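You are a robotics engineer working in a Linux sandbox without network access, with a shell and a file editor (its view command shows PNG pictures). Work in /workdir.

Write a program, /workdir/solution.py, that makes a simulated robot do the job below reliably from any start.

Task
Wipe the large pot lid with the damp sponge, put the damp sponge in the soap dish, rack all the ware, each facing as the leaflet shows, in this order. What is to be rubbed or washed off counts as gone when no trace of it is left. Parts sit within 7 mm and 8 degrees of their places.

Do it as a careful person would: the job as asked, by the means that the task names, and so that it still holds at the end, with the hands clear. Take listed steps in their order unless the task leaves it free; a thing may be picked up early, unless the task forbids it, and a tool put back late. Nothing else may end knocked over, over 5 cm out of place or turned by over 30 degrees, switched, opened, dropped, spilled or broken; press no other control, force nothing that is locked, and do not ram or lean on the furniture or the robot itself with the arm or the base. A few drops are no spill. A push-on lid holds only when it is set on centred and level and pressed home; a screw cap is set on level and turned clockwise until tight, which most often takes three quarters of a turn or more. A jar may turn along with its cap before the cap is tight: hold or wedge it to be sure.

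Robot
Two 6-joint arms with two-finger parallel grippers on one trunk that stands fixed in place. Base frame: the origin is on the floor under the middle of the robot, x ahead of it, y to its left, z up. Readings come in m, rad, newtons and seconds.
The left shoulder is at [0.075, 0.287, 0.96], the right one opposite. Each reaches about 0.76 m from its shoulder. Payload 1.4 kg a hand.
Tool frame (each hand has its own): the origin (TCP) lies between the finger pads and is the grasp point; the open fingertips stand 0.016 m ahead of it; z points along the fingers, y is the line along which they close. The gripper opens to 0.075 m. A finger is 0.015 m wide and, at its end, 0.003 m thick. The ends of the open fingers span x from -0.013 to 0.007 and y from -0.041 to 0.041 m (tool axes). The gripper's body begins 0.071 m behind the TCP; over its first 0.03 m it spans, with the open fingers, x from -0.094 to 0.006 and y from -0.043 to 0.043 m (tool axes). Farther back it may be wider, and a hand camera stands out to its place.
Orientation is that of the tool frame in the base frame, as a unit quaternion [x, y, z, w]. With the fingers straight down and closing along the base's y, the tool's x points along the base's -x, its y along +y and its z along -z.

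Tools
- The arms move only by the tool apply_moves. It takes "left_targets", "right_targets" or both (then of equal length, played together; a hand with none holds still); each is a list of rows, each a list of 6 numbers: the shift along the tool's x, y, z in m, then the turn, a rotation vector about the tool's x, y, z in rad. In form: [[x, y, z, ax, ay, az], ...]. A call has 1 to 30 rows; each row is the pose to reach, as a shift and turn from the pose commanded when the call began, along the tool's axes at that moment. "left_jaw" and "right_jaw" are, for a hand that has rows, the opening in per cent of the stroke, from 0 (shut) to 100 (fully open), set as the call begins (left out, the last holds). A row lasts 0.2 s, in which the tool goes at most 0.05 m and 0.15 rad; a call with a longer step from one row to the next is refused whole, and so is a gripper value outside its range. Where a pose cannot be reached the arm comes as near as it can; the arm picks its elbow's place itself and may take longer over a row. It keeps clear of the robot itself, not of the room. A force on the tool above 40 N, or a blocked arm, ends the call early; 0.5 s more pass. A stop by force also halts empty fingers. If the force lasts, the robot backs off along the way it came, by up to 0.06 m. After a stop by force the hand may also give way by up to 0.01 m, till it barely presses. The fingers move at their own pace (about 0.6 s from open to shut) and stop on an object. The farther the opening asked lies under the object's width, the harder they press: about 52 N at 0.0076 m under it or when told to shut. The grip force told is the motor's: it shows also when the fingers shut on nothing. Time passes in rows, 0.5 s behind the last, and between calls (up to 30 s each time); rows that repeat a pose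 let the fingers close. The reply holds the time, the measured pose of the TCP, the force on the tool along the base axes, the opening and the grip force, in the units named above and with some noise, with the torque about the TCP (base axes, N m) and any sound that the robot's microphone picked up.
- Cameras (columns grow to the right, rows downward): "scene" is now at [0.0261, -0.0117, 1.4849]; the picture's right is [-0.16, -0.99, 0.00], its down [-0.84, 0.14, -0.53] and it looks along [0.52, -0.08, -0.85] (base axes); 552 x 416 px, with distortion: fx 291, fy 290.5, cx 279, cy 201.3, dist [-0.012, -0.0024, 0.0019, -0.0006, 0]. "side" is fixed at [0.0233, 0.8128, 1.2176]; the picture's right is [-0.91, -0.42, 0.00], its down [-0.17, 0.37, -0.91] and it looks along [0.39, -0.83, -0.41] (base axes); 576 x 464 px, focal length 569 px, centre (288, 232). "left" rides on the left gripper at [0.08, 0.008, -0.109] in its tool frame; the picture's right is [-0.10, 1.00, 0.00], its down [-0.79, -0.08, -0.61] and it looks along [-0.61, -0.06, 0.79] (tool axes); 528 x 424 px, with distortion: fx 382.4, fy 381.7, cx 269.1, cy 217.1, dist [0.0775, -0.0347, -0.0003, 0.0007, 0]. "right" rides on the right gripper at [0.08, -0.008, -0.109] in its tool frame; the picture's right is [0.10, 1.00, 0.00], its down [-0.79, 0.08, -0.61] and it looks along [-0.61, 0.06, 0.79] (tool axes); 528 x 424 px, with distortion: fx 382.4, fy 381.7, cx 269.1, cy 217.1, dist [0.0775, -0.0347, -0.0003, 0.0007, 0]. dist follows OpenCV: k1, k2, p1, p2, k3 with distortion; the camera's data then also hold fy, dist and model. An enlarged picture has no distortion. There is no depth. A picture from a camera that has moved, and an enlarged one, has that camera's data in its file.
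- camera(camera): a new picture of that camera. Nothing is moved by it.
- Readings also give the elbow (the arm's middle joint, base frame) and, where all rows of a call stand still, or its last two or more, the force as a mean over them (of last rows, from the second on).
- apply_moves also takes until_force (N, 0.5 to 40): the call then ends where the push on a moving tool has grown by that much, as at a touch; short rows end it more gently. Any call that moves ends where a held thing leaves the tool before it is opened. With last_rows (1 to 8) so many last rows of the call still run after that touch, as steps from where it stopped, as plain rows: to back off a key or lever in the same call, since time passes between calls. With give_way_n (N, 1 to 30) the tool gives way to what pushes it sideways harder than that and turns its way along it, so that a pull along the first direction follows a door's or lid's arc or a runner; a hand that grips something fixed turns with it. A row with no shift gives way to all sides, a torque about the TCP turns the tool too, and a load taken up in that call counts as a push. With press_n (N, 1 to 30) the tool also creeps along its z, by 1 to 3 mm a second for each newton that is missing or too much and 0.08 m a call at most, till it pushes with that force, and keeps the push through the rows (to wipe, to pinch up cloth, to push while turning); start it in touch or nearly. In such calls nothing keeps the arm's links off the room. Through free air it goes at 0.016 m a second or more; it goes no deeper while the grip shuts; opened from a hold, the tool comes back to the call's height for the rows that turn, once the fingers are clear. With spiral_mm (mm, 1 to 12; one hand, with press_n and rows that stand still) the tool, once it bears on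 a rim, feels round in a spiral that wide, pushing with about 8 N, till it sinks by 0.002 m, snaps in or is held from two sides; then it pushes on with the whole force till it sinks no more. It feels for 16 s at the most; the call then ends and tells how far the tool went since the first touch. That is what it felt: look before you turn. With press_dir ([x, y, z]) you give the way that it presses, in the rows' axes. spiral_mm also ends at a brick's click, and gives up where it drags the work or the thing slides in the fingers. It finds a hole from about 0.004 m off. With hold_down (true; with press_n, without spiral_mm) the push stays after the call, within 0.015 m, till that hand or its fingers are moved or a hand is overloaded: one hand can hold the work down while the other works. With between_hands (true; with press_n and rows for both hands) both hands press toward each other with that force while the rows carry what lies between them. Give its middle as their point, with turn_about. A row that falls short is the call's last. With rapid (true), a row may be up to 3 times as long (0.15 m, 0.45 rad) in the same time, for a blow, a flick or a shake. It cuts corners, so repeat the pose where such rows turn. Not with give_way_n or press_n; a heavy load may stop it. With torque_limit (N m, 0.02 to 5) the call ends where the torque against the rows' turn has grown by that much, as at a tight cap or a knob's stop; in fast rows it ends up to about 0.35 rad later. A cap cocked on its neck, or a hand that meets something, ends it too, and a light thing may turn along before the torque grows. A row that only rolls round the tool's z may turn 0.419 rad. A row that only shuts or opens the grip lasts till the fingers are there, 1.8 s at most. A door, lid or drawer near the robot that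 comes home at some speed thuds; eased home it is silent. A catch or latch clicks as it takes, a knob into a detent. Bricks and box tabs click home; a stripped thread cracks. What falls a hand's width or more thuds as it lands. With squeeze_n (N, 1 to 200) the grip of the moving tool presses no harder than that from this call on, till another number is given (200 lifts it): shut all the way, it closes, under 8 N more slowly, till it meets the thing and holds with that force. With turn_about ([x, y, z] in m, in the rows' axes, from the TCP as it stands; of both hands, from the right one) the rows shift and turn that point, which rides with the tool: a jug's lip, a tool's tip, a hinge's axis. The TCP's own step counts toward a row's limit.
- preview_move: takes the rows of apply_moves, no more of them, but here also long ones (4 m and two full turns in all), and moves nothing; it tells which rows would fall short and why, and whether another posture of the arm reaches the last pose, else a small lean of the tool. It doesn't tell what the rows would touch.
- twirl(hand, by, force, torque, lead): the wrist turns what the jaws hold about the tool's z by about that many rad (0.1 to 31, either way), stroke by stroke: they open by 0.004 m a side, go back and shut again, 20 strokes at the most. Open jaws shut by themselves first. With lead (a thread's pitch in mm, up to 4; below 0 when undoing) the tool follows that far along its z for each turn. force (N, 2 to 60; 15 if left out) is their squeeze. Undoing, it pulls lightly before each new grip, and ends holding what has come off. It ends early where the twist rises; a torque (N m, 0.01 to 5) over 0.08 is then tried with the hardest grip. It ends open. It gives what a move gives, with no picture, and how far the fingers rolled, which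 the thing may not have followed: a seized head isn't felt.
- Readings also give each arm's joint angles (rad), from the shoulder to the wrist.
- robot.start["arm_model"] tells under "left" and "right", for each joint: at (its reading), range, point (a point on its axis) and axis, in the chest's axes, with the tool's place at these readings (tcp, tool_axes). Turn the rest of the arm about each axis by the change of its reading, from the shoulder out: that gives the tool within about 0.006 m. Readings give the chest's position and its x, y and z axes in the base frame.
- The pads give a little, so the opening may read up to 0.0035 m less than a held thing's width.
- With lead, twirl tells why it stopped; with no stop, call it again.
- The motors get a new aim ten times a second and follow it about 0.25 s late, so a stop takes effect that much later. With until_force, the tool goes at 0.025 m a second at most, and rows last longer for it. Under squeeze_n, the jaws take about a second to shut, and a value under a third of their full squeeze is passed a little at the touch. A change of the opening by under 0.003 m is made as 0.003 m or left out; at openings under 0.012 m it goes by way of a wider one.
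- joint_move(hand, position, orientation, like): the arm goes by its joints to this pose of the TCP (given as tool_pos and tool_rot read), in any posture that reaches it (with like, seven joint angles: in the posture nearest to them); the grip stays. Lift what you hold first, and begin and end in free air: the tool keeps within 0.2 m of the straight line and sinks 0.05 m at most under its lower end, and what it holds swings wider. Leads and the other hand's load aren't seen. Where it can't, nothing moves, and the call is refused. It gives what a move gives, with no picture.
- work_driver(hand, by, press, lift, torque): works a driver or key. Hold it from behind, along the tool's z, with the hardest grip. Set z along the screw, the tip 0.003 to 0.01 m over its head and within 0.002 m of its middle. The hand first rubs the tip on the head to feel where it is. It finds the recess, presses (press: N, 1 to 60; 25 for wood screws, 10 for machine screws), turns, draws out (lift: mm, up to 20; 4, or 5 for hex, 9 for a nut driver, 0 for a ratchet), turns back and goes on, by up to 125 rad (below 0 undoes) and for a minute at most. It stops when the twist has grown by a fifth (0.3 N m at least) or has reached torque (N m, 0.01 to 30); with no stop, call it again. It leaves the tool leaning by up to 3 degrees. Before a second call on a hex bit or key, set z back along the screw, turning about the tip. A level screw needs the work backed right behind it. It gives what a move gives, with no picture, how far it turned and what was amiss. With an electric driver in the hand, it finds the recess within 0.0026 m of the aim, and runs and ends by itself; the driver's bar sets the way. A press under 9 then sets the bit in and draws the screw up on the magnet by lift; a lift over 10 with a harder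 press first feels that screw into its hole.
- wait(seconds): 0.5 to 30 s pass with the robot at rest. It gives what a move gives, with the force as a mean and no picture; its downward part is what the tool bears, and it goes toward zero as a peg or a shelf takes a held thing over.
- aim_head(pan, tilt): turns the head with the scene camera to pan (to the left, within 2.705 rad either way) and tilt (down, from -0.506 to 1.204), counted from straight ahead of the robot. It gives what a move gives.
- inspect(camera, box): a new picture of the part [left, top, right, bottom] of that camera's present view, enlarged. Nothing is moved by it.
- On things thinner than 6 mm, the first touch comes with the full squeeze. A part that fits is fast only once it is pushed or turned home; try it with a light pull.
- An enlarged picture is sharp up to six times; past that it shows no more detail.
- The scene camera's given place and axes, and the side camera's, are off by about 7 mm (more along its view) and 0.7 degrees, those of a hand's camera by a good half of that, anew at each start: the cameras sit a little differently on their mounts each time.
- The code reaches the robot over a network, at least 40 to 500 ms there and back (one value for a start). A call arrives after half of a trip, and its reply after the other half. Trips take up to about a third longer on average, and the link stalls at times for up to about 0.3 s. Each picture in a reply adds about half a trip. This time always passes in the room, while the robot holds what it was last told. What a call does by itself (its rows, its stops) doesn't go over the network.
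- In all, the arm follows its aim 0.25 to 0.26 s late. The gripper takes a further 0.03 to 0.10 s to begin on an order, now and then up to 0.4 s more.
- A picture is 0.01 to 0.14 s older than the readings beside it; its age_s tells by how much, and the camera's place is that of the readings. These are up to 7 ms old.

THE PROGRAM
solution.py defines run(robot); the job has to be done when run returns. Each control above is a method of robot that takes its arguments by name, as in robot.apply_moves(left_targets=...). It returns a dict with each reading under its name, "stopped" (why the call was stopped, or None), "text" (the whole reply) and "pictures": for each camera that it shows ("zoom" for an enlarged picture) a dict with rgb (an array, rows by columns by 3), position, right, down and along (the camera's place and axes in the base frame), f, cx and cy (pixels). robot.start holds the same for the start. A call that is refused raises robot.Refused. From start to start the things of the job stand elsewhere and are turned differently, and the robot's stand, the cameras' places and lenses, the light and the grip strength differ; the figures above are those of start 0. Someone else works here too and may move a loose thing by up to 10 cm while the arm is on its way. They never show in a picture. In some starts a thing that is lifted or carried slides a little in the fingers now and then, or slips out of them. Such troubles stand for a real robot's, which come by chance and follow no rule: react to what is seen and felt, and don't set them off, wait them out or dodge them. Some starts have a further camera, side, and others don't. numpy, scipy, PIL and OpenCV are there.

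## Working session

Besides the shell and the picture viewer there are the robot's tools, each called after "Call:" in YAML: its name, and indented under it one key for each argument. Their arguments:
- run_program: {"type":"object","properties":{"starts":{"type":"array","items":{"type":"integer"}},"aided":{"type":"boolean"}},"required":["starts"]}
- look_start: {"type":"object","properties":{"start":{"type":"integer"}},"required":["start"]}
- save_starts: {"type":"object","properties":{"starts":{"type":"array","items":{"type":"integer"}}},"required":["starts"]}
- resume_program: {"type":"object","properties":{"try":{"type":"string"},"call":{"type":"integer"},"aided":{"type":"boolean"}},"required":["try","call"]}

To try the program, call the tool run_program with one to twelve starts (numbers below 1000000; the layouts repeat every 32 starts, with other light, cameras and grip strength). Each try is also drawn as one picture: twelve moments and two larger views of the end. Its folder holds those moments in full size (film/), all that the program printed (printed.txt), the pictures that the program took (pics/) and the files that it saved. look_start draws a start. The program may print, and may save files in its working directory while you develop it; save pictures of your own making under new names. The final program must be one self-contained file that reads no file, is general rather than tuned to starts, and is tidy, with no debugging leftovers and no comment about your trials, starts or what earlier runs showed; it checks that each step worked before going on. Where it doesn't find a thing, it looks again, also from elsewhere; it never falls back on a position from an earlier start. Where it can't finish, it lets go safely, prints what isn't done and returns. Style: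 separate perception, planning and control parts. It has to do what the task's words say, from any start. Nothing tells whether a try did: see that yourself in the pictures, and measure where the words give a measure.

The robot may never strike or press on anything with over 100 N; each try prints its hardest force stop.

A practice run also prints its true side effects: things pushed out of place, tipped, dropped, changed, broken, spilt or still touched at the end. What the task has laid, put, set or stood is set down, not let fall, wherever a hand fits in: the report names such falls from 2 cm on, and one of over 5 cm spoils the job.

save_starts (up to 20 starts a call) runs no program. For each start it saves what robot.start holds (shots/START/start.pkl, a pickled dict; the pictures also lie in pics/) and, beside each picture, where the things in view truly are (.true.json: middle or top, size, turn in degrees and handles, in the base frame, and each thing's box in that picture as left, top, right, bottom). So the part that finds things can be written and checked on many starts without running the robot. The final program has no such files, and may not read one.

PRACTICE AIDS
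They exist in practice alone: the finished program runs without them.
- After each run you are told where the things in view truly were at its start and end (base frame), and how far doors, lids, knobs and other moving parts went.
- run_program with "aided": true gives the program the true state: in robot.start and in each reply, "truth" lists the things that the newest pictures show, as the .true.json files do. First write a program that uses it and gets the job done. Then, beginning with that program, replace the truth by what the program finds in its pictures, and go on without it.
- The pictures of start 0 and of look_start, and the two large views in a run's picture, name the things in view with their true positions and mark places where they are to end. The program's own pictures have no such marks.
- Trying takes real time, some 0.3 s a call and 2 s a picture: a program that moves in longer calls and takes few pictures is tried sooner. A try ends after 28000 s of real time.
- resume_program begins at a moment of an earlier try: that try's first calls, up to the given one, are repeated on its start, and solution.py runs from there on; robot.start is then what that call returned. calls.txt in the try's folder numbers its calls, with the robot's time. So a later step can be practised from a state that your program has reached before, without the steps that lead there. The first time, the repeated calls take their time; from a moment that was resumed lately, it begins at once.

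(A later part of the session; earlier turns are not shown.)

```bash
cd /workdir && cat src/20_camera.py src/30_things.py
```

```text
# ======================================================================================
# Perception: pictures and edge fitting
# ======================================================================================

def lens_matrix(focal, centre):
    return np.array([[focal[0], 0.0, centre[0]], [0.0, focal[1], centre[1]], [0.0, 0.0, 1.0]])


class View:
    """An undistorted picture, with the pose of its camera (x right, y down, z ahead)."""

    def __init__(self, picture):
        self.focal = np.array([picture["f"], picture.get("fy", picture["f"])], float)
        self.centre = np.array([picture["cx"], picture["cy"]], float) - 0.5
        self.rgb = np.ascontiguousarray(picture["rgb"])
        self.height, self.width = self.rgb.shape[:2]
        seen = np.full((self.height, self.width), 255, np.uint8)
        if "dist" in picture:
            lens = lens_matrix(self.focal, self.centre)
            self.rgb, seen = (cv2.undistort(im, lens, np.array(picture["dist"], float)) for im in (self.rgb, seen))
        self.hidden = cv2.dilate((seen < 255).astype(np.uint8), np.ones((7, 7), np.uint8))
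        axes = Rotation.from_matrix(np.array([picture["right"], picture["down"], picture["along"]]).T)
        self.told = pose(axes.as_matrix(), picture["position"])
        self.at = self.told
        self.smooth = cv2.GaussianBlur(self.rgb.astype(np.float32), (0, 0), 0.7)

    def project(self, points, at=None):
        """Pixels and depths of points, seen from the camera pose `at`."""
        at = self.at if at is None else at
        local = (np.asarray(points) - at[:3, 3]) @ at[:3, :3]
        return local[..., :2] / np.maximum(local[..., 2:], 1e-3) * self.focal + self.centre, local[..., 2]

    def on_level(self, pixels, z):
        """Where the rays of these pixels meet the level z."""
        flat = (np.asarray(pixels, float) - self.centre) / self.focal
        rays = np.concatenate([flat, np.ones_like(flat[..., :1])], -1) @ self.at[:3, :3].T
        return self.at[:3, 3] + rays * (z - self.at[2, 3]) / rays[..., 2:]

    def mask(self, parts, at=None):
        """The pixels that convex parts cover."""
        out = np.zeros((self.height, self.width), np.uint8)
        for part in parts:
            pixels, depth = self.project(part, at)
            if (depth > 0.02).sum() > 2:
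                hull = cv2.convexHull(np.clip(pixels[depth > 0.02], -2e4, 2e4).astype(np.float32))
                cv2.fillConvexPoly(out, np.round(hull * 16).astype(np.int32), 1, cv2.LINE_8, 4)
        return out

    def hide(self, parts, at=None, margin=4):
        self.hidden |= cv2.dilate(self.mask(parts, at), np.ones((2 * margin + 1,) * 2, np.uint8))

    def inside(self, pixels, border=6):
        return ((pixels > border) & (pixels < [self.width - 1 - border, self.height - 1 - border])).all(-1)

    @staticmethod
    def sample(image, pixels):
        pixels = np.atleast_2d(pixels).astype(np.float32)
        grid = pixels if pixels.ndim == 3 else pixels[None]
        values = cv2.remap(image, grid[..., 0], grid[..., 1], cv2.INTER_LINEAR, borderMode=cv2.BORDER_REPLICATE)
        return values if pixels.ndim == 3 else values[0]

    @cached_property
    def grain(self):
        """The direction of the edge at each pixel, as (cos, sin) of twice its angle; short where it is faint."""
        tone = np.log(self.smooth + 15)
        dx, dy = cv2.Sobel(tone, -1, 1, 0, scale=0.125), cv2.Sobel(tone, -1, 0, 1, scale=0.125)
        xx, xy, yy = (dx * dx).sum(2), (dx * dy).sum(2), (dy * dy).sum(2)
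        grain = np.dstack([xx - yy, 2 * xy]) / (xx + yy + 0.02 ** 2)[..., None]
        return cv2.GaussianBlur(grain, (0, 0), 1.0) * (self.hidden == 0)[..., None]

    def looked_up(self, mask, pixels):
        index = np.clip(np.round(pixels).astype(int), 0, [self.width - 1, self.height - 1])
        return mask[index[..., 1], index[..., 0]] > 0


def zoom_boxes(view, points, zoom):
    """Boxes, each enlarged `zoom` times, that together cover the outline of these points."""
    size = np.array([view.width, view.height])
    span = (size / zoom).astype(int)
    pixels = np.clip(view.project(points)[0], 0, size)
    low, high = pixels.min(0), pixels.max(0)
    counts = np.ceil((high - low - 8) / (span - 8)).astype(int).clip(1)
    covered, boxes = view.mask([points]), []
    for cell in np.ndindex(*counts):
        middle = (low + high) / 2 + (cell - (counts - 1) / 2) * (span - 8)
        left, top = np.clip(middle - span / 2, 0, size - span).astype(int).tolist()
        box = [left, top, left + int(span[0]), top + int(span[1])]
        if covered[box[1]:box[3], box[0]:box[2]].mean() > 0.03:
            boxes.append(box)
    return boxes


def overhead_view(views, points, grain=0.001):
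    """Pictures from one place joined into one that looks straight down and shows these points."""
    place = views[0].at[:3, 3]
    focal = place[2] / grain
    flat = focal * (place[:2] - points[:, :2])[:, ::-1] / (place[2] - points[:, 2:])
    centre, size = -flat.min(0), np.ptp(flat, axis=0).astype(int)
    axes = np.array([-Y, -X, -Z])
    rgb, seen = np.zeros((size[1], size[0], 3), np.uint8), np.zeros((size[1], size[0]), np.uint8)
    for view in views:
        warp = lens_matrix((focal, focal), centre) @ axes @ view.at[:3, :3] @ np.linalg.inv(lens_matrix(view.focal, view.centre))
        here = cv2.warpPerspective(np.pad(np.ones_like(view.hidden)[2:-2, 2:-2], 2), warp, size.tolist(), flags=cv2.INTER_NEAREST) > 0
        rgb[here], seen[here] = cv2.warpPerspective(view.rgb, warp, size.tolist())[here], 1
    joined = View(dict(rgb=rgb, f=focal, cx=centre[0] + 0.5, cy=centre[1] + 0.5, position=place,
                       right=axes[0], down=axes[1], along=axes[2]))
    joined.hidden = cv2.dilate(1 - seen, np.ones((7, 7), np.uint8))
    return joined


def along_loops(view, loops, at, step):
    """Points every few pixels along closed lines, and the normals of their pixels."""
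    starts = np.vstack([np.zeros((0, 3))] + loops)
    ends = np.vstack([np.zeros((0, 3))] + [np.roll(loop, -1, axis=0) for loop in loops])
    along = view.project(ends, at)[0] - view.project(starts, at)[0]
    lengths = np.clip(norm(along), 1e-6, 900.0)
    way = np.arange(step / 2, lengths.sum(), step)
    edge = np.searchsorted(np.cumsum(lengths), way).clip(0, len(lengths) - 1)
    share = 1 - (np.cumsum(lengths)[edge] - way) / lengths[edge]
    points = starts[edge] + (ends - starts)[edge] * share[:, None]
    normals = along[edge, ::-1] * [1, -1] / np.maximum(norm(along[edge]), 1e-6)[:, None]
    pixels, depth = view.project(points, at)
    keep = view.inside(pixels) & (depth > 0.02)
    return points[keep], normals[keep]


def outline(view, parts, at, step=3.0):
    """Points on the joint outline of convex parts, and the outward normals of their pixels."""
    loops = []
    for part in parts:
        pixels, depth = view.project(part, at)
        if depth.min() > 0.02:
            loops.append(part[cv2.convexHull(pixels.astype(np.float32), returnPoints=False)[:, 0]])
    points, normals = along_loops(view, loops, at, step)
    pixels, covered = view.project(points, at)[0], view.mask(parts, at)
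    keep = ~view.looked_up(covered, pixels + 1.5 * normals) & ~view.looked_up(covered, pixels + 2.5 * normals)
    return points[keep], normals[keep]


def strongest_edges(view, image, pixels, normals, reach, least):
    """Offsets (pixels) along the normals to the nearest strong edge, and which were found.

    In a grey image only steps from bright to dark count; in a colour image any step does.
    """
    steps = np.arange(-reach - 1, reach + 1.01, 0.5)
    profiles = view.sample(image, pixels[:, None] + steps[:, None] * normals[:, None])
    slope = profiles[:, :-2] - profiles[:, 2:]
    slope, steps = norm(slope) if slope.ndim == 3 else slope, steps[1:-1]
    peak = np.zeros_like(slope)
    peak[:, 1:-1] = slope[:, 1:-1] * ((slope[:, 1:-1] >= slope[:, :-2]) & (slope[:, 1:-1] > slope[:, 2:]))
    k = np.clip((np.sqrt(np.maximum(peak, 0)) * np.exp(-0.5 * (steps / reach) ** 2)).argmax(1), 1, len(steps) - 2)
    rows = np.arange(len(k))
    a, b, c = slope[rows, k - 1], slope[rows, k], slope[rows, k + 1]
    return steps[k] + 0.5 * np.clip(0.5 * (a - c) / np.minimum(a - 2 * b + c, -1e-6), -1, 1), peak[rows, k] > least


def normal_slopes(view, points, normals, at):
    """How fast each pixel moves along its normal as its point moves (pixels per m)."""
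    local = (points - at[:3, 3]) @ at[:3, :3]
    flat = normals * view.focal
    return np.c_[flat, -(flat * local[:, :2]).sum(1) / local[:, 2]] / local[:, 2:] @ at[:3, :3].T


@dataclass
class Fit:
    """A fitted pose, its information matrix, and how many of the looked-for edge points agree."""
    at: np.ndarray
    information: np.ndarray
    share: float
    count: int


def fit_pose(view, edges, start, expected, spread, reaches, of_camera=False):
    """The pose of a model at which its edges fall on those of a picture; or that of the camera to the model.

    edges(view, at) gives the image to search, the model's edge points and their normals.
    spread tells how far the pose may well lie from `expected` (three shifts, three turns).
    """
    prior, fitted = np.diag(np.repeat(spread, 6 // len(spread)) ** -2.0), start

    def camera():
        return fitted if of_camera else inverse(fitted) @ view.at

    for reach in reaches:
        image, points, normals = edges(view, camera())
        sought = len(points)
        if sought < 20:
            return Fit(start, np.zeros((6, 6)), 0.0, 0)
        pixels = view.project(points, camera())[0]
        offsets, found = strongest_edges(view, image, pixels, normals, reach, 5.0)
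        points, normals, aims = points[found], normals[found], (pixels + offsets[:, None] * normals)[found]
        for _ in range(3):
            misses = ((aims - view.project(points, camera())[0]) * normals).sum(1)
            slopes = normal_slopes(view, points, normals, camera())
            if of_camera:
                rows = np.c_[-slopes, np.cross(slopes, points - fitted[:3, 3])]
            else:
                rows = np.c_[slopes @ fitted[:3, :3].T, np.cross(points, slopes) @ fitted[:3, :3].T]
            weights = 0.3 / (1 + (misses / (0.3 * reach)) ** 2)
            information = rows.T @ (rows * weights[:, None])
            step = np.linalg.solve(information + prior, rows.T @ (weights * misses) - prior @ gap(fitted, expected))
            fitted = nudged(fitted, step)
    agree = int((np.abs(misses) < 0.5 * reaches[-1]).sum())
    return Fit(fitted, information, agree / sought, agree)


def drainer_edges(view, at):
    points, normals = outline(view, DRAINER_WHITE, at)
    outside = view.project(points, at)[0] + 2.5 * normals
    keep = view.looked_up(view.mask(DRAINER_DARK, at), outside) & ~view.looked_up(view.hidden, outside)
    return view.smooth.min(2), points[keep], normals[keep]


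def drainer_guesses(view, at, reach, rolls, count):
    """Camera poses near `at` (drainer frame) from which the white parts best match the picture."""
    def band(image):
        return cv2.GaussianBlur(image, (0, 0), 1.2) - cv2.GaussianBlur(image, (0, 0), 7.0)

    image = band(np.log(view.smooth.min(2) + 20)) * (view.hidden == 0)
    image = cv2.copyMakeBorder(image, reach, reach, reach, reach, cv2.BORDER_CONSTANT, value=0)
    guesses = []
    for roll in rolls:
        rolled = at @ spin(Z, roll)
        scores = cv2.matchTemplate(image, band(view.mask(DRAINER_WHITE, rolled).astype(np.float32)), cv2.TM_CCORR)
        rows, columns = np.nonzero(scores == cv2.dilate(scores, np.ones((9, 9))))
        for i in np.argsort(-scores[rows, columns])[:3]:
            turn = 0.9 * np.array([rows[i] - reach, reach - columns[i], 0.0]) / view.focal[0]
            guesses.append((scores[rows[i], columns[i]], rolled @ pose(matrix(turn))))
    return [at for _, at in sorted(guesses, key=lambda g: -g[0])[:count]]


def sight_drainer(view, expected, search):
    """The pose of a hand's camera in the drainer's frame, or None; `search` also tries far from `expected`."""
    def best_from(starts):
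        fits = [fit_pose(view, drainer_edges, at, expected, (0.015, 0.06), (6, 4, 3, 2, 2), True) for at in starts]
        best = max(fits, key=lambda fit: fit.share)
        return best if best.share > 0.78 and best.count > 150 else None

    return best_from([expected] + (drainer_guesses(view, expected, 55, np.linspace(-0.1, 0.1, 7), 9) if search else []))


def sight_fingers(views, opening, expected):
    """The pose of a hand's camera in its tool frame, from the dark fingertips in several pictures."""
    darkness = 255 - np.max([view.smooth.max(2) for view in views], axis=0)

    def edges(view, at):
        points, normals = outline(view, fingertip_parts(opening), at, 2.0)
        keep = points[:, 2] > -0.0155
        return darkness, points[keep], normals[keep]

    starts = [nudged(expected, np.r_[step, 0, 0, 0]) for step in corners(*[(-0.004, 0.004)] * 3)]
    fits = [fit_pose(views[0], edges, at, expected, (0.005, 0.008), (12, 8, 5, 3, 2, 2), True) for at in starts]
    best = max(fits, key=lambda fit: fit.share)
    return best if best.share > 0.7 else None


def locate_drainer(view):
    """The drainer's pose in the base frame from a whole scene picture, or None."""
    cell, level, half = 0.004, 0.775, 65
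    xs, ys = np.arange(0.15, 1.1, cell), np.arange(-0.75, 0.75, cell)
    grid = np.stack(np.meshgrid(xs, ys, [level], indexing="ij"), -1)[:, :, 0]
    plan = view.sample(view.smooth, view.project(grid, view.told)[0])
    red, green, blue = plan.transpose(2, 0, 1)
    teal = (np.minimum(green, blue) - red > 0.2 * green + 4).astype(np.float32)
    dark = (plan.max(2) < 0.55 * np.percentile(red, 75)).astype(np.float32) * (1 - teal)
    u, v = np.meshgrid(*[np.arange(-half, half + 1) * cell] * 2, indexing="ij")
    matches = []
    for yaw in degrees(0, 356, 4):
        x, y = u * np.cos(yaw) + v * np.sin(yaw), v * np.cos(yaw) - u * np.sin(yaw)
        tray = (abs(x) < TRAY_X) & (abs(y) < TRAY_Y - 0.007)
        around = (abs(x) < TRAY_X + 0.02) & (abs(y) < TRAY_Y + 0.02) & ~tray
        seats = (abs(x) < 0.135) & (abs(y - SLOT_Y) < 0.07)
        scores = (cv2.matchTemplate(dark, (tray * np.where(y < 0.04, 1.0, 0.2) - around).astype(np.float32), cv2.TM_CCORR)
                  + cv2.matchTemplate(teal, 4 * seats.astype(np.float32), cv2.TM_CCORR))
        i, j = np.unravel_index(scores.argmax(), scores.shape)
        matches.append((scores[i, j], shift(xs[i + half], ys[j + half], level - 0.03) @ spin(Z, yaw)))
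    fits = []
    for _, guess in sorted(matches, key=lambda m: -m[0])[:4]:
        expected = inverse(guess) @ view.told
        fits += [fit_pose(view, drainer_edges, at, expected, (0.03, 0.02), (3, 3, 2, 2, 2), True)
                 for at in drainer_guesses(view, expected, 12, (-0.03, 0.0, 0.03), 2)]
    best = max(fits, key=lambda fit: fit.share)
    return view.told @ inverse(best.at) if best.share > 0.7 else None


# ======================================================================================
# Perception: the things
# ======================================================================================

def inner_edges(view, kind, at, step):
    """The edges that show within a thing's outline; on a plate those of its wall, where that faces the camera."""
    points, normals = along_loops(view, kind.lines, at, step)
    camera = at[:3, 3]
    if kind is PLATE:
        wall = Z - points * [1.0, 1.0, 0.0] * 1.05 / norm(points[:, :2])[:, None]
        seen = np.sign(camera[2] - FLANGE_Z) * ((camera - points) * wall).sum(1) > 0.15 * norm(camera - points)
    else:
        seen = camera[2] > points[:, 2]
    return points[seen], normals[seen]


def thing_edges(kind, step=3.0):
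    """The edge model of a kind of thing, for fit_pose."""
    def edges(view, at):
        found = [outline(view, kind.parts, at, step), inner_edges(view, kind, at, step)]
        if kind.tint == "black" and at[2, 3] > 0:
            found.append(outline(view, kind.parts[-1:], at, step / 2))
        if kind is PLATE and at[2, 3] > FLANGE_Z:
            found[0] = outline(view, kind.parts[:1], at, step)
        points, normals = (np.vstack(column) for column in zip(*found))
        keep = ~view.looked_up(view.hidden, view.project(points, at)[0])
        return view.smooth, points[keep], normals[keep]
    return edges


def edge_scores(view, kind, at, shifts):
    """How well a thing's edges match the picture (0 to 1) when its pose `at` is shifted by each of `shifts`."""
    _, points, normals = thing_edges(kind)(view, inverse(at) @ view.at)
    if len(points) < 20:
        return np.zeros(len(shifts))
    pick = np.linspace(0, len(points) - 1, 90).astype(int)
    (nx, ny), points = normals[pick].T, carried(at, points[pick])
    grain = np.vstack([view.sample(view.grain, view.project(points + shifts[k:k + 5000, None])[0])
                       for k in range(0, len(shifts), 5000)])
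    return (grain[..., 0] @ (nx * nx - ny * ny) + grain[..., 1] @ (2 * nx * ny)) / len(pick)


def tints(view):
    """Masks of the colours that things have, judged against the colour of the table."""
    tone = np.log(cv2.GaussianBlur(view.smooth, (0, 0), 1.5) + 5)
    warm = (tone[..., 0] - tone[..., 2] > 0.2) & (tone[..., 0] > np.percentile(tone[..., 0], 50))
    red, green, blue = (tone - np.median(tone[warm], axis=0)).transpose(2, 0, 1)
    masks = {"any": np.ones_like(warm), "black": np.maximum(red + 0.4, blue) < -0.6,
             "steel": (blue - red > 0.17) & (green - red < 0.35) & (green - red > -0.03),
             "green": (green - red > 0.4) & (green - blue > 0.0), "teal": (blue - red > 0.9) & (green - red > 0.55)}
    return masks | {"pink or green": masks["green"] | (red - green > 0.08) & (blue - green > 0.12)}


def sightings(view, kind, spots, tint=None):
    """The best matches (score, pose) of a kind of thing lying at one of these spots."""
    if tint is not None:
        pixels = view.project(spots + kind.height * Z)[0]
        spots = spots[view.looked_up(tint, pixels) & view.inside(pixels)]
    cells, cell_of = np.unique(np.floor(spots / 0.06), axis=0, return_inverse=True)
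    matches = []
    for cell in range(len(cells)):
        here = spots[cell_of == cell]
        for yaw in [0.0] if kind.round else degrees(-90, 84, 6):
            scores = edge_scores(view, kind, pose(None, here.mean(0)) @ spin(Z, yaw), here - here.mean(0))
            matches.append((scores.max(), pose(None, here[scores.argmax()]) @ spin(Z, yaw)))
    found = []
    for score, at in sorted(matches, key=lambda match: -match[0]):
        if score > 0.2 and len(found) < 2 * kind.count + 2 and all(norm(at[:3, 3] - old[:3, 3]) > 0.015 for _, old in found):
            at = fit_pose(view, thing_edges(kind), at, at, (0.01, 0.01, 1e-4, 1e-3, 1e-3, 0.1), (3, 2, 2)).at
            found.append((edge_scores(view, kind, at, np.zeros((1, 3)))[0], at))
    return found


def best_fit(view, kind, guesses, shifts, spread):
    """The pose of a thing that lies near one of the guesses, shifted by one of the shifts; or None."""
    scores = np.array([edge_scores(view, kind, at, shifts) for at in guesses]) - 2 * norm(shifts)
    guess, step = np.unravel_index(scores.argmax(), scores.shape)
    at = fit_pose(view, thing_edges(kind), pose(None, shifts[step]) @ guesses[guess], guesses[guess], spread, (4, 3, 2, 2)).at
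    score = edge_scores(view, kind, at, np.zeros((1, 3)))[0]
    TRACE("fit", view, kind, guesses[len(guesses) // 2], at, score)
    return at if score > 0.35 else None


def sight_lying(view, thing, reach):
    """A lying thing's pose from a close picture, if it is within `reach` of where it was; else None."""
    steps, rises = np.arange(-reach, reach + 1e-6, 0.001), np.arange(-0.008, 0.0081, 0.001 if thing.kind is PLATE else 0.004)
    guesses = thing.at @ spin(Z, np.zeros(1) if thing.kind.round else degrees(-12, 12, 3))
    return best_fit(view, thing.kind, guesses, corners(steps, steps, rises),
                    (0.02, 0.02, 0.004, 0.012, 0.012, 0.001 if thing.kind.round else 0.3))


def sight_held(view, kind, in_hand):
    """The pose of a held thing in the tool frame, from a view whose pose is given in that frame; or None."""
    steps, pinch = np.arange(-0.014, 0.0141, 0.001), shift(0.0, 0.0, 0.008)
    tilts = pinch @ spin(X, degrees(-15, 15, 5) if kind is PLATE else np.zeros(1)) @ inverse(pinch)
    guesses = (tilts[:, None] @ spin(Y, degrees(-14, 14, 2)) @ in_hand).reshape(-1, 4, 4)
    return best_fit(view, kind, guesses, corners(steps, (0.0,), steps), (0.008, 0.001, 0.008, 0.02, 0.05, 0.01))


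def is_seated(view, seat):
    """Whether a picture shows a thing in this seat of the drainer."""
    steps = np.arange(-0.008, 0.0081, 0.002)
    at = best_fit(view, seat.kind, seat.rest[None], corners(steps, steps, (-0.002, 0.0, 0.002)), (0.004, 0.05))
    return (at is not None and norm(at[:3, 3] - seat.rest[:3, 3]) < 0.007
            and angle_between(at[:3, 2], seat.rest[:3, 2]) < np.radians(8))


def yellowness(view, lid, angles):
    """How much yellower the middle ring of the dome is than its borders, at these angles of the lid; NaN where unseen."""
    radii = np.array([[0.026, 0.028, 0.03], [0.045, 0.048, 0.051], [0.063, 0.065, 0.067]]).ravel()
    points = carried(lid.at @ spin(Z, angles), np.c_[radii, 0 * radii, DOME_TOP - radii ** 2 / (2 * DOME_RADIUS)])
    pixels = view.project(points)[0]
    colours = view.sample(view.smooth, pixels)
    seen = view.inside(pixels) & ~view.looked_up(view.hidden, pixels) & (colours.max(-1) < 245)
    tone = np.where(seen, np.log((colours[..., 0] + 10) / (colours[..., 2] + 10)), np.nan)
    return tone.reshape(-1, 3, 3).mean(2) @ [-0.5, 1.0, -0.5]


def find_stain(view, lid):
    """The angle of the stain's middle in the lid's frame, or None if no stain stands out."""
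    angles = degrees(0, 357, 3)
    stained = np.nan_to_num(yellowness(view, lid, angles)) > 0.08
    if stained.sum() < 15:
        return None
    middle = np.angle(np.exp(1j * angles[stained]).sum())
    offsets = np.angle(np.exp(1j * (angles[stained] - middle)))
    return middle + np.percentile(offsets[np.abs(offsets) < 1.9], (4, 96)).mean()


def is_clean(view, lid):
    """Whether no trace of yellow shows on the arc about the lid's x."""
    tones = yellowness(view, lid, degrees(-54, 54, 2))
    tones = tones[np.isfinite(tones)]
    TRACE("clean", view, tones)
    return len(tones) > 12 and np.median(tones) < 0.015


def find_things(view, drainer, known):
    """The things that lie on the table around the drainer, besides those that are known."""
    spots = drainer[:3, 3] + corners(np.arange(-0.4, 0.2, 0.0025), np.arange(-0.66, 0.66, 0.0025), (0.0,))
    spots = spots[DRAINER_SOLIDS[0].moved(drainer).distance(spots) > 0.02]
    colours = tints(view)
    matches = [(score - 0.15 * (kind is PLATE), Thing(kind, at)) for kind in set(missing_from(known))
               for score, at in sightings(view, kind, spots, colours[kind.tint]) if score > 0.48]
    things = list(known)
    for _, thing in sorted(matches, key=lambda match: -match[0]):
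        pixels = view.project(np.vstack(thing.parts))[0]
        in_view = (view.inside(pixels) & ~view.looked_up(view.hidden, pixels)).mean() > 0.55
        if in_view and thing.kind in missing_from(things) and not any(overlap(thing, old) for old in things):
            things.append(thing)
    return things[len(known):]


def overlap(a, b):
    """Whether two things cannot both be there; the sponge may lie on anything."""
    reach = sum(thing.kind.radius * (1.0 if thing.kind.round else 0.55) for thing in (a, b))
    return not (a.seat or b.seat or SPONGE in (a.kind, b.kind)) and norm(a.at[:2, 3] - b.at[:2, 3]) < 0.7 * reach


def table_front(view, drainer):
    """The x of the table's front edge, from a whole scene picture."""
    xs = drainer[0, 3] - np.arange(0.16, 0.48, 0.002)
    grid = np.stack(np.meshgrid(xs, drainer[1, 3] + np.arange(-0.5, 0.5, 0.01), [0.0], indexing="ij"), -1)[:, :, 0]
    red = np.percentile(view.sample(view.smooth, view.project(grid)[0])[..., 0], 70, axis=1)
    return xs[np.argmax(np.append(red[:-1], 0.0) < 0.7 * np.median(red[:50]))] + 0.01
```

```bash
cd /workdir && cat src/40_kinematics.py src/50_planning.py src/60_grasps.py
```

```text
# ======================================================================================
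# Kinematics and calibration
# ======================================================================================

UPPER_ARM, FOREARM, ELBOW_BEND = 0.264, np.hypot(0.245, 0.06), np.arctan2(0.06, 0.245)
SHOULDER_OUT, WRIST_LINK, WRIST_TO_TOOL = 0.02, 0.074, np.array([0.0441, 0.0, 0.1663])
JOINTS = [0, 1, 3, 4, 5, 6]  # the readings hold one more joint, which never moves
LIMITS = np.array([[-1.9, 1.9], [-1.0, 2.05], [0.035, 2.9], [-1.535, 1.535], [0.035, 3.1], [-2.059, 2.059]])
SIDE = {"left": -1.0, "right": 1.0}
TOOL_AT_ZERO = pose(np.array([[0.0, 0.0, 1.0], [0.0, 1.0, 0.0], [-1.0, 0.0, 0.0]]))


def arm_root(hand):
    """The point of the first joint's axis at shoulder height, in the base frame."""
    return np.array([0.06, -0.3 * SIDE[hand], 0.96])


def arm_frames(hand, q):
    """Shoulder and elbow points, and the frames of the wrist link and the tool, in the base frame."""
    side = SIDE[hand]
    plane = pose(None, arm_root(hand)) @ spin(Z, side * q[..., 0]) @ shift(SHOULDER_OUT, 0.0, 0.0)
    elbow = plane @ spin(Y, q[..., 1]) @ shift(0.0, 0.0, UPPER_ARM)
    wrist = elbow @ spin(Y, q[..., 2] - np.pi / 2) @ shift(0.245, 0.0, 0.06) @ spin(Y, q[..., 3])
    tool = (wrist @ shift(WRIST_LINK, 0.0, 0.0) @ spin(Z, side * (np.pi / 2 - q[..., 4])) @ spin(X, side * q[..., 5])
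            @ TOOL_AT_ZERO @ pose(None, WRIST_TO_TOOL))
    return plane[..., :3, 3], elbow[..., :3, 3], wrist, tool


def forward(hand, q):
    return arm_frames(hand, np.asarray(q, float))[3]


def backward(hand, T):
    """Joint angles (elbow up) for tool poses in the base frame, and the reach to spare (m)."""
    side, x, z = SIDE[hand], T[..., :3, 0], T[..., :3, 2]
    wrist = T[..., :3, 3] - T[..., :3, :3] @ WRIST_TO_TOOL - arm_root(hand)
    yaw = np.arctan2(wrist[..., 1], wrist[..., 0])
    c, s = np.cos(yaw), np.sin(yaw)
    aside = np.arcsin(np.clip(z[..., 1] * c - z[..., 0] * s, -1, 1))
    pitch = np.arctan2(-z[..., 2], z[..., 0] * c + z[..., 1] * s)
    out = np.hypot(wrist[..., 0], wrist[..., 1]) - SHOULDER_OUT - WRIST_LINK * np.cos(pitch)
    up = wrist[..., 2] + WRIST_LINK * np.sin(pitch)
    span = np.hypot(out, up)
    bend = np.arccos(np.clip((span ** 2 - UPPER_ARM ** 2 - FOREARM ** 2) / (2 * UPPER_ARM * FOREARM), -1, 1))
    shoulder = np.arctan2(out, up) - np.arctan2(FOREARM * np.sin(bend), UPPER_ARM + FOREARM * np.cos(bend))
    nod = (pitch - shoulder - bend - ELBOW_BEND + 1.5 * np.pi) % (2 * np.pi) - np.pi
    unrolled = -np.stack([np.sin(pitch) * c, np.sin(pitch) * s, np.cos(pitch)], -1)
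    roll = np.arctan2((np.cross(unrolled, x) * z).sum(-1), (unrolled * x).sum(-1))
    q = np.stack([side * yaw, shoulder, bend + ELBOW_BEND, nod, np.pi / 2 - side * aside, side * roll], -1)
    return q, UPPER_ARM + FOREARM - span


def gravity_loads(q):
    """Rough torques of the arm's own weight on its joints (N m)."""
    pitch = q[..., 1] + q[..., 2] + q[..., 3] - np.pi / 2
    wrist = (0.78 + 0.54 * np.sin(q[..., 4])) * np.cos(pitch)
    elbow = wrist + 17.7 * FOREARM * np.sin(q[..., 1] + q[..., 2] - ELBOW_BEND)
    none = np.zeros_like(pitch)
    return np.stack([none, elbow + 29.4 * UPPER_ARM * np.sin(q[..., 1]), elbow, wrist,
                     0.54 * np.cos(q[..., 4]) * np.sin(pitch), none], -1)


class Calibration:
    """Where an arm truly is for given joint readings, learnt from what its camera sights.

    Unknowns: the pose of the arm's foot, joint offsets, joint sag and the camera's mount.
    """

    SPREAD = np.r_[[0.01] * 3, [0.02] * 3, [0.03] * 6, 1e-6, 0.001, 0.002, 0.006, 0.02, 1e-6, [0.005] * 3, [0.008] * 3]
    USUAL = np.r_[np.zeros(12), 0.0, 0.0005, 0.001, 0.006, 0.02, 0.0, np.zeros(6)]
    PLAY = np.diag([0.0008] * 3 + [0.003] * 3) ** 2

    def __init__(self, hand, base, mount):
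        self.hand, self.base, self.nominal_mount = hand, base, mount
        self.values = self.USUAL.copy()
        self.sightings, self.mount_fit = [], None

    def foot(self, values=None):
        """The transform from the base frame to the world, as this arm stands in it."""
        values = self.values if values is None else values
        root = pose(None, arm_root(self.hand))
        return self.base @ nudged(root, values[:6]) @ inverse(root)

    def mount(self, values=None):
        return nudged(self.nominal_mount, (self.values if values is None else values)[18:])

    def true_joints(self, q, values=None):
        values = self.values if values is None else values
        return q + values[6:12] + values[12:18] * gravity_loads(q)

    def tool(self, q, values=None):
        """The tool's pose in the world for joint readings."""
        return self.foot(values) @ forward(self.hand, self.true_joints(np.asarray(q, float), values))

    def joints(self, T):
        """Joint readings for tool poses in the world, and the reach to spare (m)."""
        true, spare = backward(self.hand, inverse(self.foot()) @ T)
        q = 2 * true - self.true_joints(true)
        return q + true - self.true_joints(q), spare

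    def add(self, q, fit, drainer):
        """Learn from the camera's pose as fitted in the drainer's frame."""
        turn = np.kron(np.eye(2), drainer[:3, :3])
        covariance = turn @ np.linalg.inv(fit.information + np.eye(6)) @ turn.T + self.PLAY
        self.sightings.append((q, drainer @ fit.at, np.linalg.cholesky(np.linalg.inv(covariance)).T))
        self.solve()

    def residuals(self, values):
        """Weighted misses: six for each sighting, then those of the mount and of the usual values."""
        out = []
        if self.sightings:
            q, seen, weights = (np.array(column) for column in zip(*self.sightings))
            out.append((weights @ gap(self.tool(q, values) @ self.mount(values), seen)[..., None]).ravel())
        if self.mount_fit:
            covariance = np.linalg.inv(self.mount_fit.information + np.eye(6)) + np.diag([0.0003] * 3 + [0.001] * 3) ** 2
            out.append(np.linalg.cholesky(np.linalg.inv(covariance)).T @ gap(self.mount(values), self.mount_fit.at))
        return np.concatenate(out + [(values - self.USUAL) / self.SPREAD])

    def solve(self):
        """Least squares in which sightings that disagree with the rest count less."""
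        count = 6 * len(self.sightings)
        for round_ in range(4):
            now = self.residuals(self.values)
            slopes = np.array([self.residuals(self.values + step) - now for step in np.diag(self.SPREAD * 1e-3)]).T * 1e3
            trust = np.ones(len(now))
            if round_:
                trust[:count] = np.repeat(1 / np.maximum(norm(now[:count].reshape(-1, 6)) / 4, 1), 6)
            self.values = self.values - np.linalg.lstsq(slopes * trust[:, None], now * trust, rcond=None)[0] * self.SPREAD
# ======================================================================================
# Planning: clearance, reach and routes
# ======================================================================================

LINK_RADIUS, FAR = 0.036, 0.05


def clearance(points, solids):
    """The least distance of each set of points (..., n, 3) from the solids, up to FAR."""
    sets = points.reshape((-1,) + points.shape[-2:])
    low, high, least = sets.min(1), sets.max(1), np.full(len(sets), FAR + LINK_RADIUS)
    for solid in solids:
        hull = solid.hull()
        near = norm(np.maximum(np.maximum(hull.min(0) - high, low - hull.max(0)), 0.0)) < least
        if near.any():
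            least[near] = np.minimum(least[near], solid.distance(sets[near]).min(1))
    return least.reshape(points.shape[:-2])


def off_segment(points, a, b):
    """The least distance of each set of points from its segment."""
    a, along = a[..., None, :], (b - a)[..., None, :]
    share = np.clip(((points - a) * along).sum(-1) / (along ** 2).sum(-1), 0.0, 1.0)
    return norm(points - a - share[..., None] * along).min(-1)


def link(a, b):
    axis = np.cross(Z, b - a)
    return Solid(pose(matrix(axis / max(norm(axis), 1e-9) * angle_between(Z, b - a)), (a + b) / 2),
                 (LINK_RADIUS, norm(b - a) / 2 + LINK_RADIUS))


def robot_solids(base):
    """The robot's deck, the feet of its arms and its mast."""
    solids = [block((-0.4, 0.16), (-0.46, 0.46), (0.0, 0.865)), drum(0.05, 0.8, 1.6)]
    return [s.moved(base) for s in solids + [drum(0.055, 0.8, 1.0, arm_root(hand)[:2]) for hand in HANDS]]


def arm_solids(calibration, q, opening):
    shoulder, elbow, wrist, tool = arm_frames(calibration.hand, calibration.true_joints(q))
    solids = [link(shoulder, elbow), link(elbow, wrist[:3, 3]), link(wrist[:3, 3], tool[:3, 3] - tool[:3, :3] @ WRIST_TO_TOOL)]
    hand = [block((-0.096, 0.006), (-0.043, 0.043), (-0.09, -0.058)), block((-0.096, -0.013), (-0.032, 0.032), (-0.2, -0.09)),
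            block((-0.013, 0.105), (-0.022, 0.022), (-0.14, -0.104))]
    for (front, _, _), (back, x, thickness) in zip(FINGER_SECTIONS[::2], FINGER_SECTIONS[2::2]):
        hand.append(block((x, 0.007), (-opening / 2 - thickness, opening / 2 + thickness), (back, front)))
    return [s.moved(calibration.foot()) for s in solids + [s.moved(tool) for s in hand]]


class Planner:
    """Reach, clearance and routes for one arm among given solids."""

    def __init__(self, calibration, solids):
        self.calibration, self.solids = calibration, solids
        self.random = np.random.default_rng(0)

    def ease(self, T):
        """How far tool poses lie within the arm's limits (rad; below zero is out of reach)."""
        q, spare = self.calibration.joints(T)
        bend = np.sign(spare) * np.sqrt(15.0 * np.abs(spare)) - 0.2
        wrist = np.pi / 2 - 0.12 - np.abs(q[..., 4] - np.pi / 2)
        return np.minimum(np.minimum(q - LIMITS[:, 0], LIMITS[:, 1] - q).min(-1) - 0.02, np.minimum(bend, wrist))

    def room_at(self, q, body):
        """The clearance of the arm and of `body` (points in the tool frame) at joint readings."""
        shoulder, elbow, wrist, tool = arm_frames(self.calibration.hand, self.calibration.true_joints(q))
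        foot, wrist, points = self.calibration.foot(), wrist[..., :3, 3], carried(tool, body)
        knuckle = tool[..., :3, 3] - tool[..., :3, :3] @ WRIST_TO_TOOL
        spine = np.stack([wrist + share * (elbow - wrist) for share in (0.0, 0.15, 0.3, 0.5)]
                         + [knuckle, (wrist + knuckle) / 2], -2)
        front = points[..., body[:, 2] > -0.15, :]
        own = np.minimum(off_segment(front, shoulder, elbow) - 0.06, off_segment(front, elbow, wrist) - 0.04)
        return np.minimum.reduce([clearance(carried(foot, points), self.solids), np.where(own < 0, own, FAR),
                                  clearance(carried(foot, spine), self.solids) - LINK_RADIUS])

    def room(self, T, body):
        return self.room_at(self.calibration.joints(T)[0], body)

    def route(self, start, goal, body):
        """Corner points in joint space of a short way that keeps its distance."""
        ends = np.array([start, goal])
        margins = np.minimum(self.room_at(ends, body), 0.03)
        tools = self.calibration.tool(ends)
        lifted = [[q for q, T in zip(self.calibration.joints(raised)[0], raised) if self.ease(T) > 0] + [end]
                  for end, tool in zip(ends, tools)
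                  for raised in [np.array([shift(0.0, 0.0, up) @ tool @ shift(0.0, 0.0, -back)
                                           for up in (0.03, 0.07, 0.12) for back in (0.0, 0.05)])]]
        for count, spread in ((1, 0.0), (40, 0.25), (80, 0.45), (160, 0.7), (300, 0.9)):
            first, last = (np.array(qs)[self.random.integers(len(qs), size=count)] if spread else end[None]
                           for qs, end in zip(lifted, ends))
            middle = (first + last) / 2 + spread * self.random.normal(size=(count, 6)) * [0.5, 0.7, 0.7, 1, 1, 1]
            middle = np.clip(middle, [-1.8, -0.6, 0.5, -1.5, 0.2, -2.0], LIMITS[:, 1] - [0.1, 0.1, 0.3, 0.04, 0.17, 0.05])
            ways = np.stack(np.broadcast_arrays(start, first, middle if spread else (first + last) / 2, last, goal), 1)
            for way in ways[np.argsort(norm(np.diff(ways, axis=1)).sum(1))]:
                qs = np.vstack([start, subdivided(self.calibration.hand, way, 0.02, 0.08)])
                moved = np.r_[0.0, np.cumsum(norm(np.diff(self.calibration.tool(qs)[:, :3, 3], axis=0)))]
                needed = np.minimum(np.minimum(margins[0] + 0.15 * moved, margins[1] + 0.15 * (moved[-1] - moved)), 0.03) - 0.004
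                if all((self.room_at(qs[part], body) > needed[part]).all() for part in (np.s_[::4], np.s_[:])):
                    return way
        raise Trouble("no clear way for the arm")


def subdivided(hand, way, length, angle):
    """Joint readings along a way (its start left out) in steps of at most this length and angle."""
    out = []
    for a, b in zip(way, way[1:]):
        probe = forward(hand, np.linspace(a, b, 9))
        steps = gap(probe[1:], probe[:-1]) * 8
        count = max(norm(steps[:, :3]).max() / length, norm(steps[:, 3:]).max() / angle, np.abs(b - a).max() / angle)
        out += list(np.linspace(a, b, int(np.ceil(count)) + 1)[1:])
    return np.array(out or [way[-1]])


def viewpoints(planner, aims, margin):
    """Tool poses, within reach and clear by the margin, from which the hand's camera looks down at one of the aims."""
    n, draw = 4000, planner.random.uniform
    tools = tool_pose(np.zeros(3), draw(-1.6, 1.6, n), draw(-0.5, 0.9, n), draw(-1.9, 1.9, n))
    cameras = tools @ planner.calibration.mount()
    sight = cameras[:, :3, 2] - 0.25 * cameras[:, :3, 1]
    tools[:, :3, 3] = planner.random.choice(aims, n) - sight * draw(0.2, 0.36, (n, 1)) - cameras[:, :3, 3]
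    tools = tools[(sight[:, 2] < -0.5) & (planner.ease(tools) > 0.05)]
    return tools[planner.room(tools, hand_points(STROKE)) > margin] if len(tools) else tools


def loftiest(planner, tools):
    """The one of these tool poses that has the camera highest, with little roll of the wrist."""
    heights = (tools @ planner.calibration.mount())[:, 2, 3]
    return tools[np.argmax(heights - 0.05 * np.abs(planner.calibration.joints(tools)[0][:, 5]))]


def looking_pose(planner, drainer, visited):
    """A tool pose with a good view of the drainer, in a posture unlike those visited."""
    aims = carried(drainer, corners(np.linspace(-0.06, 0.03, 8), np.linspace(-0.06, 0.1, 12), (0.04,)))
    tools = viewpoints(planner, aims, 0.045 if len(visited) < 2 else 0.035)
    if not len(tools):
        raise Trouble("there is no place from which to look at the drainer")
    if not visited:
        return loftiest(planner, tools)
    return tools[norm((planner.calibration.joints(tools)[0][:, None] - visited) * [3, 2, 1.5, 1, 1, 0.6]).min(1).argmax()]


# ======================================================================================
# Planning: grasps and the ways into the seats
# ======================================================================================

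LOOK_BACK, NEAR_BACK, LOOK_HEIGHT, LIFT = 0.11, 0.04, 0.105, 0.06


@dataclass
class Handling:
    """How a kind of thing is taken; grasps and holds are tool poses in the thing's frame."""
    grasps: np.ndarray  # as the fingers shut
    holds: np.ndarray  # once the thing hangs in them
    costs: np.ndarray
    jaw: float  # the opening on the way in
    widths: tuple  # the openings that tell that it is held
    release: float  # the opening that lets it go
    squeeze: float
    bite: float = 0.0  # the least opening at which the first touch is deep enough


def from_above(height, leans, best, *rest):
    """Grasps that pinch a thing's axis at this height, with the hand leaning by these degrees."""
    grasps = tool_pose(height * Z, 0.0, np.radians(leans)) @ shift(0.0, 0.0, -0.006)
    return Handling(grasps, grasps, np.abs(np.array(leans) - best) / 90, *rest)


def by_flange():
    """A plate is pinched by its flange from the side; as it is lifted it lines up with the fingers."""
    tips, rolls = shift(0.0, 0.0, -FINGER_TIP), np.tile([-np.pi / 2, np.pi / 2], 3)
    slopes = np.repeat(np.radians([27, 30, 33]), 2)
    return Handling(tool_pose((-0.0575, 0.0, 0.0117), 0.0, np.pi / 2 - slopes, rolls) @ tips,
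                    tool_pose((-0.064, 0.0, FLANGE_Z), 0.0, np.pi / 2, rolls) @ tips,
                    np.repeat([0.0, 0.35, 1.0], 2), 0.016, (0.0008, 0.009), 0.012, 50.0, 0.0053)


LEANS = range(-20, 61, 10)
BY_KNOB = from_above(0.031, (-39, -35, -30, -25, 0, 20, 35, 45, 52, 58), -35, 0.06, (0.024, 0.034), 0.046, 50.0)
HANDLING = {SPONGE: from_above(0.02, range(-20, 41, 10), 0, STROKE, (0.015, 0.06), 0.064, 10.0),
            LARGE_LID: BY_KNOB, SMALL_LID: BY_KNOB, PLATE: by_flange(),
            TUMBLER: from_above(0.062, LEANS, 15, STROKE, (0.043, 0.056), 0.061, 35.0),
            BOWL: from_above(0.018, LEANS, 15, STROKE, (0.052, 0.064), 0.066, 35.0),
            CADDY: from_above(0.074, LEANS, 15, STROKE, (0.047, 0.059), 0.065, 25.0)}


def spins_of(kind):
    """The turns about its own axis that leave a thing as it is."""
    return spin(Z, degrees(0, 355, 7.5 if kind.round else 180))


def ways_to_take(grasps):
    """For each grasp the tool poses from which to look, halfway, near, at the thing, and lifted."""
    back = grasps @ shift(0.0, 0.0, -LOOK_BACK)
    lowest = carried(back, hand_points(0.03))[..., 2].min(-1)
    look, near = shift(0.0, 0.0, np.maximum(LOOK_HEIGHT - lowest, 0.0)) @ back, grasps @ shift(0.0, 0.0, -NEAR_BACK)
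    return np.stack([look, (look + near) / 2, near, grasps, shift(0.0, 0.0, LIFT) @ grasps], -3)


def ways_to_stand(seat, holds):
    """Tool poses (hovering, lined up, seated, withdrawn) that stand a held thing on a seat, and their costs."""
    if seat.kind is PLATE:
        pinch = holds @ shift(0.0, 0.0, FINGER_TIP)
        tilt = np.c_[np.zeros((len(holds), 3)), np.cross(Z, pinch[:, :3, 2]) * np.radians(28)]
        holds = nudged(pinch, tilt) @ shift(0.0, 0.0, -FINGER_TIP)
    seated, above = seat.at @ holds[:, None], seat.ridge - seat.at[2, 3]
    ways = [shift(0.0, 0.0, above + 0.04) @ seated, shift(0.0, 0.0, above + 0.015) @ seated, seated, seated @ shift(0.0, 0.0, -0.06)]
    return np.stack(ways, 2), 0.0


def ways_to_ring(seat, holds):
    """The same for the cutlery cup: tipped toward the hand, it dips the low edge of its foot into the ring and slides home.

    Where the reach is short, it goes all the way down tipped, and rights itself.
    """
    outward = (holds[:, None, :3, 2] - holds[:, None, :3, 0]) * [1, 1, 0]
    outward, last = outward / norm(outward)[..., None], degrees(0, 12, 6)

    def tipped(angles, out, up):
        rise = np.outer(up + seat.kind.radius * np.sin(angles), Z)
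        return seat.at @ pose(matrix(np.cross(outward, Z) * angles[:, None]), out * outward + rise) @ holds[:, None]

    first, above, seated = np.full(len(last), np.radians(13)), seat.ridge - seat.at[2, 3], tipped(last, 0.0, 0.0)
    ways = [tipped(first, 0.007, above + 0.04), tipped(first, 0.007, above + 0.012), tipped(first, 0.007, above - 0.01),
            tipped(first, -0.007, above - 0.012), seated, seated @ shift(0.0, 0.0, -0.06)]
    return np.stack(ways, 2), 6 * last


def ways_to_slot(seat, holds):
    """The same for a lid or plate: its rim dips between the wires, it is put upright, and it goes down.

    Where the reach is short, it leans in the slot; a plate also turns in the fingers, so the hand may lean more.
    """
    flange = seat.at @ shift(0.0, 0.0, FLANGE_Z if seat.kind is PLATE else 0.0)
    middle, rear = flange[:3, 3], flange[:3, 2] * (1 if seat.kind is PLATE else -1)
    leans = degrees(3, 33, 5) if seat.kind is PLATE else degrees(3, 9, 3)
    play, axis = np.minimum(leans, 0.06 if seat.kind is PLATE else np.inf), np.cross(rear, Z)
    foot, pinch = pose(None, middle - seat.kind.radius * Z), shift(0.0, 0.0, 0.012)
    leaning = foot @ spin(axis, play) @ inverse(foot) @ seat.at @ holds[:, None] @ pinch
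    seated = nudged(leaning, np.outer(leans - play, np.r_[0, 0, 0, axis])) @ inverse(pinch)
    rim = carried(seated @ inverse(holds[:, None]) @ inverse(seat.at) @ flange, circle(seat.kind.radius, 0.0, 96))
    tip = np.take_along_axis(rim, rim[..., 2].argmin(-1)[..., None, None], -2)[..., 0, :]
    across = (middle - tip) @ rear - 0.006
    dipped = pose(None, across[..., None] * rear + (WIRE_Z - 0.009 - tip[..., 2:]) * Z) @ seated
    ways = [shift(0.0, 0.0, 0.055) @ dipped, shift(0.0, 0.0, 0.025) @ dipped, dipped,
            shift(0.0, 0.0, WIRE_Z - 0.011 - foot[2, 3]) @ seated, seated, seated @ shift(0.0, 0.0, -0.05)]
    return np.stack(ways, 2), 2.5 * (leans - leans[0])


def merits(planner, ways, opening):
    """How good each way is, from 0 to 3, by reach and clearance; minus infinity where it cannot be gone."""
    ease = planner.ease(ways).min(-1)
    room = np.full(ease.shape, -1.0)
    room[ease > 0] = planner.room(ways[ease > 0], hand_points(opening)).min(-1)
    return np.where(room > 0.002, np.minimum(ease / 0.3, 1.0) + 2 * np.minimum(room / 0.018, 1.0), -np.inf)


def ways_to_seat(planner, seat, holds):
    """For each hold, the merit and the tool poses of the best way to bring the thing to its seat."""
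    if seat.any_way_round:
        scores, ways = ways_to_seat(planner, replace(seat, any_way_round=False), spins_of(seat.kind) @ holds[0])
        return np.full(len(holds), scores.max()), [ways[scores.argmax()]] * len(holds)
    ways, costs = {WIRE_Z: ways_to_slot, RING_TOP: ways_to_ring}.get(seat.ridge, ways_to_stand)(seat, holds)
    scores = merits(planner, ways, HANDLING[seat.kind].release) - costs
    return scores.max(1), ways[np.arange(len(holds)), scores.argmax(1)]
```

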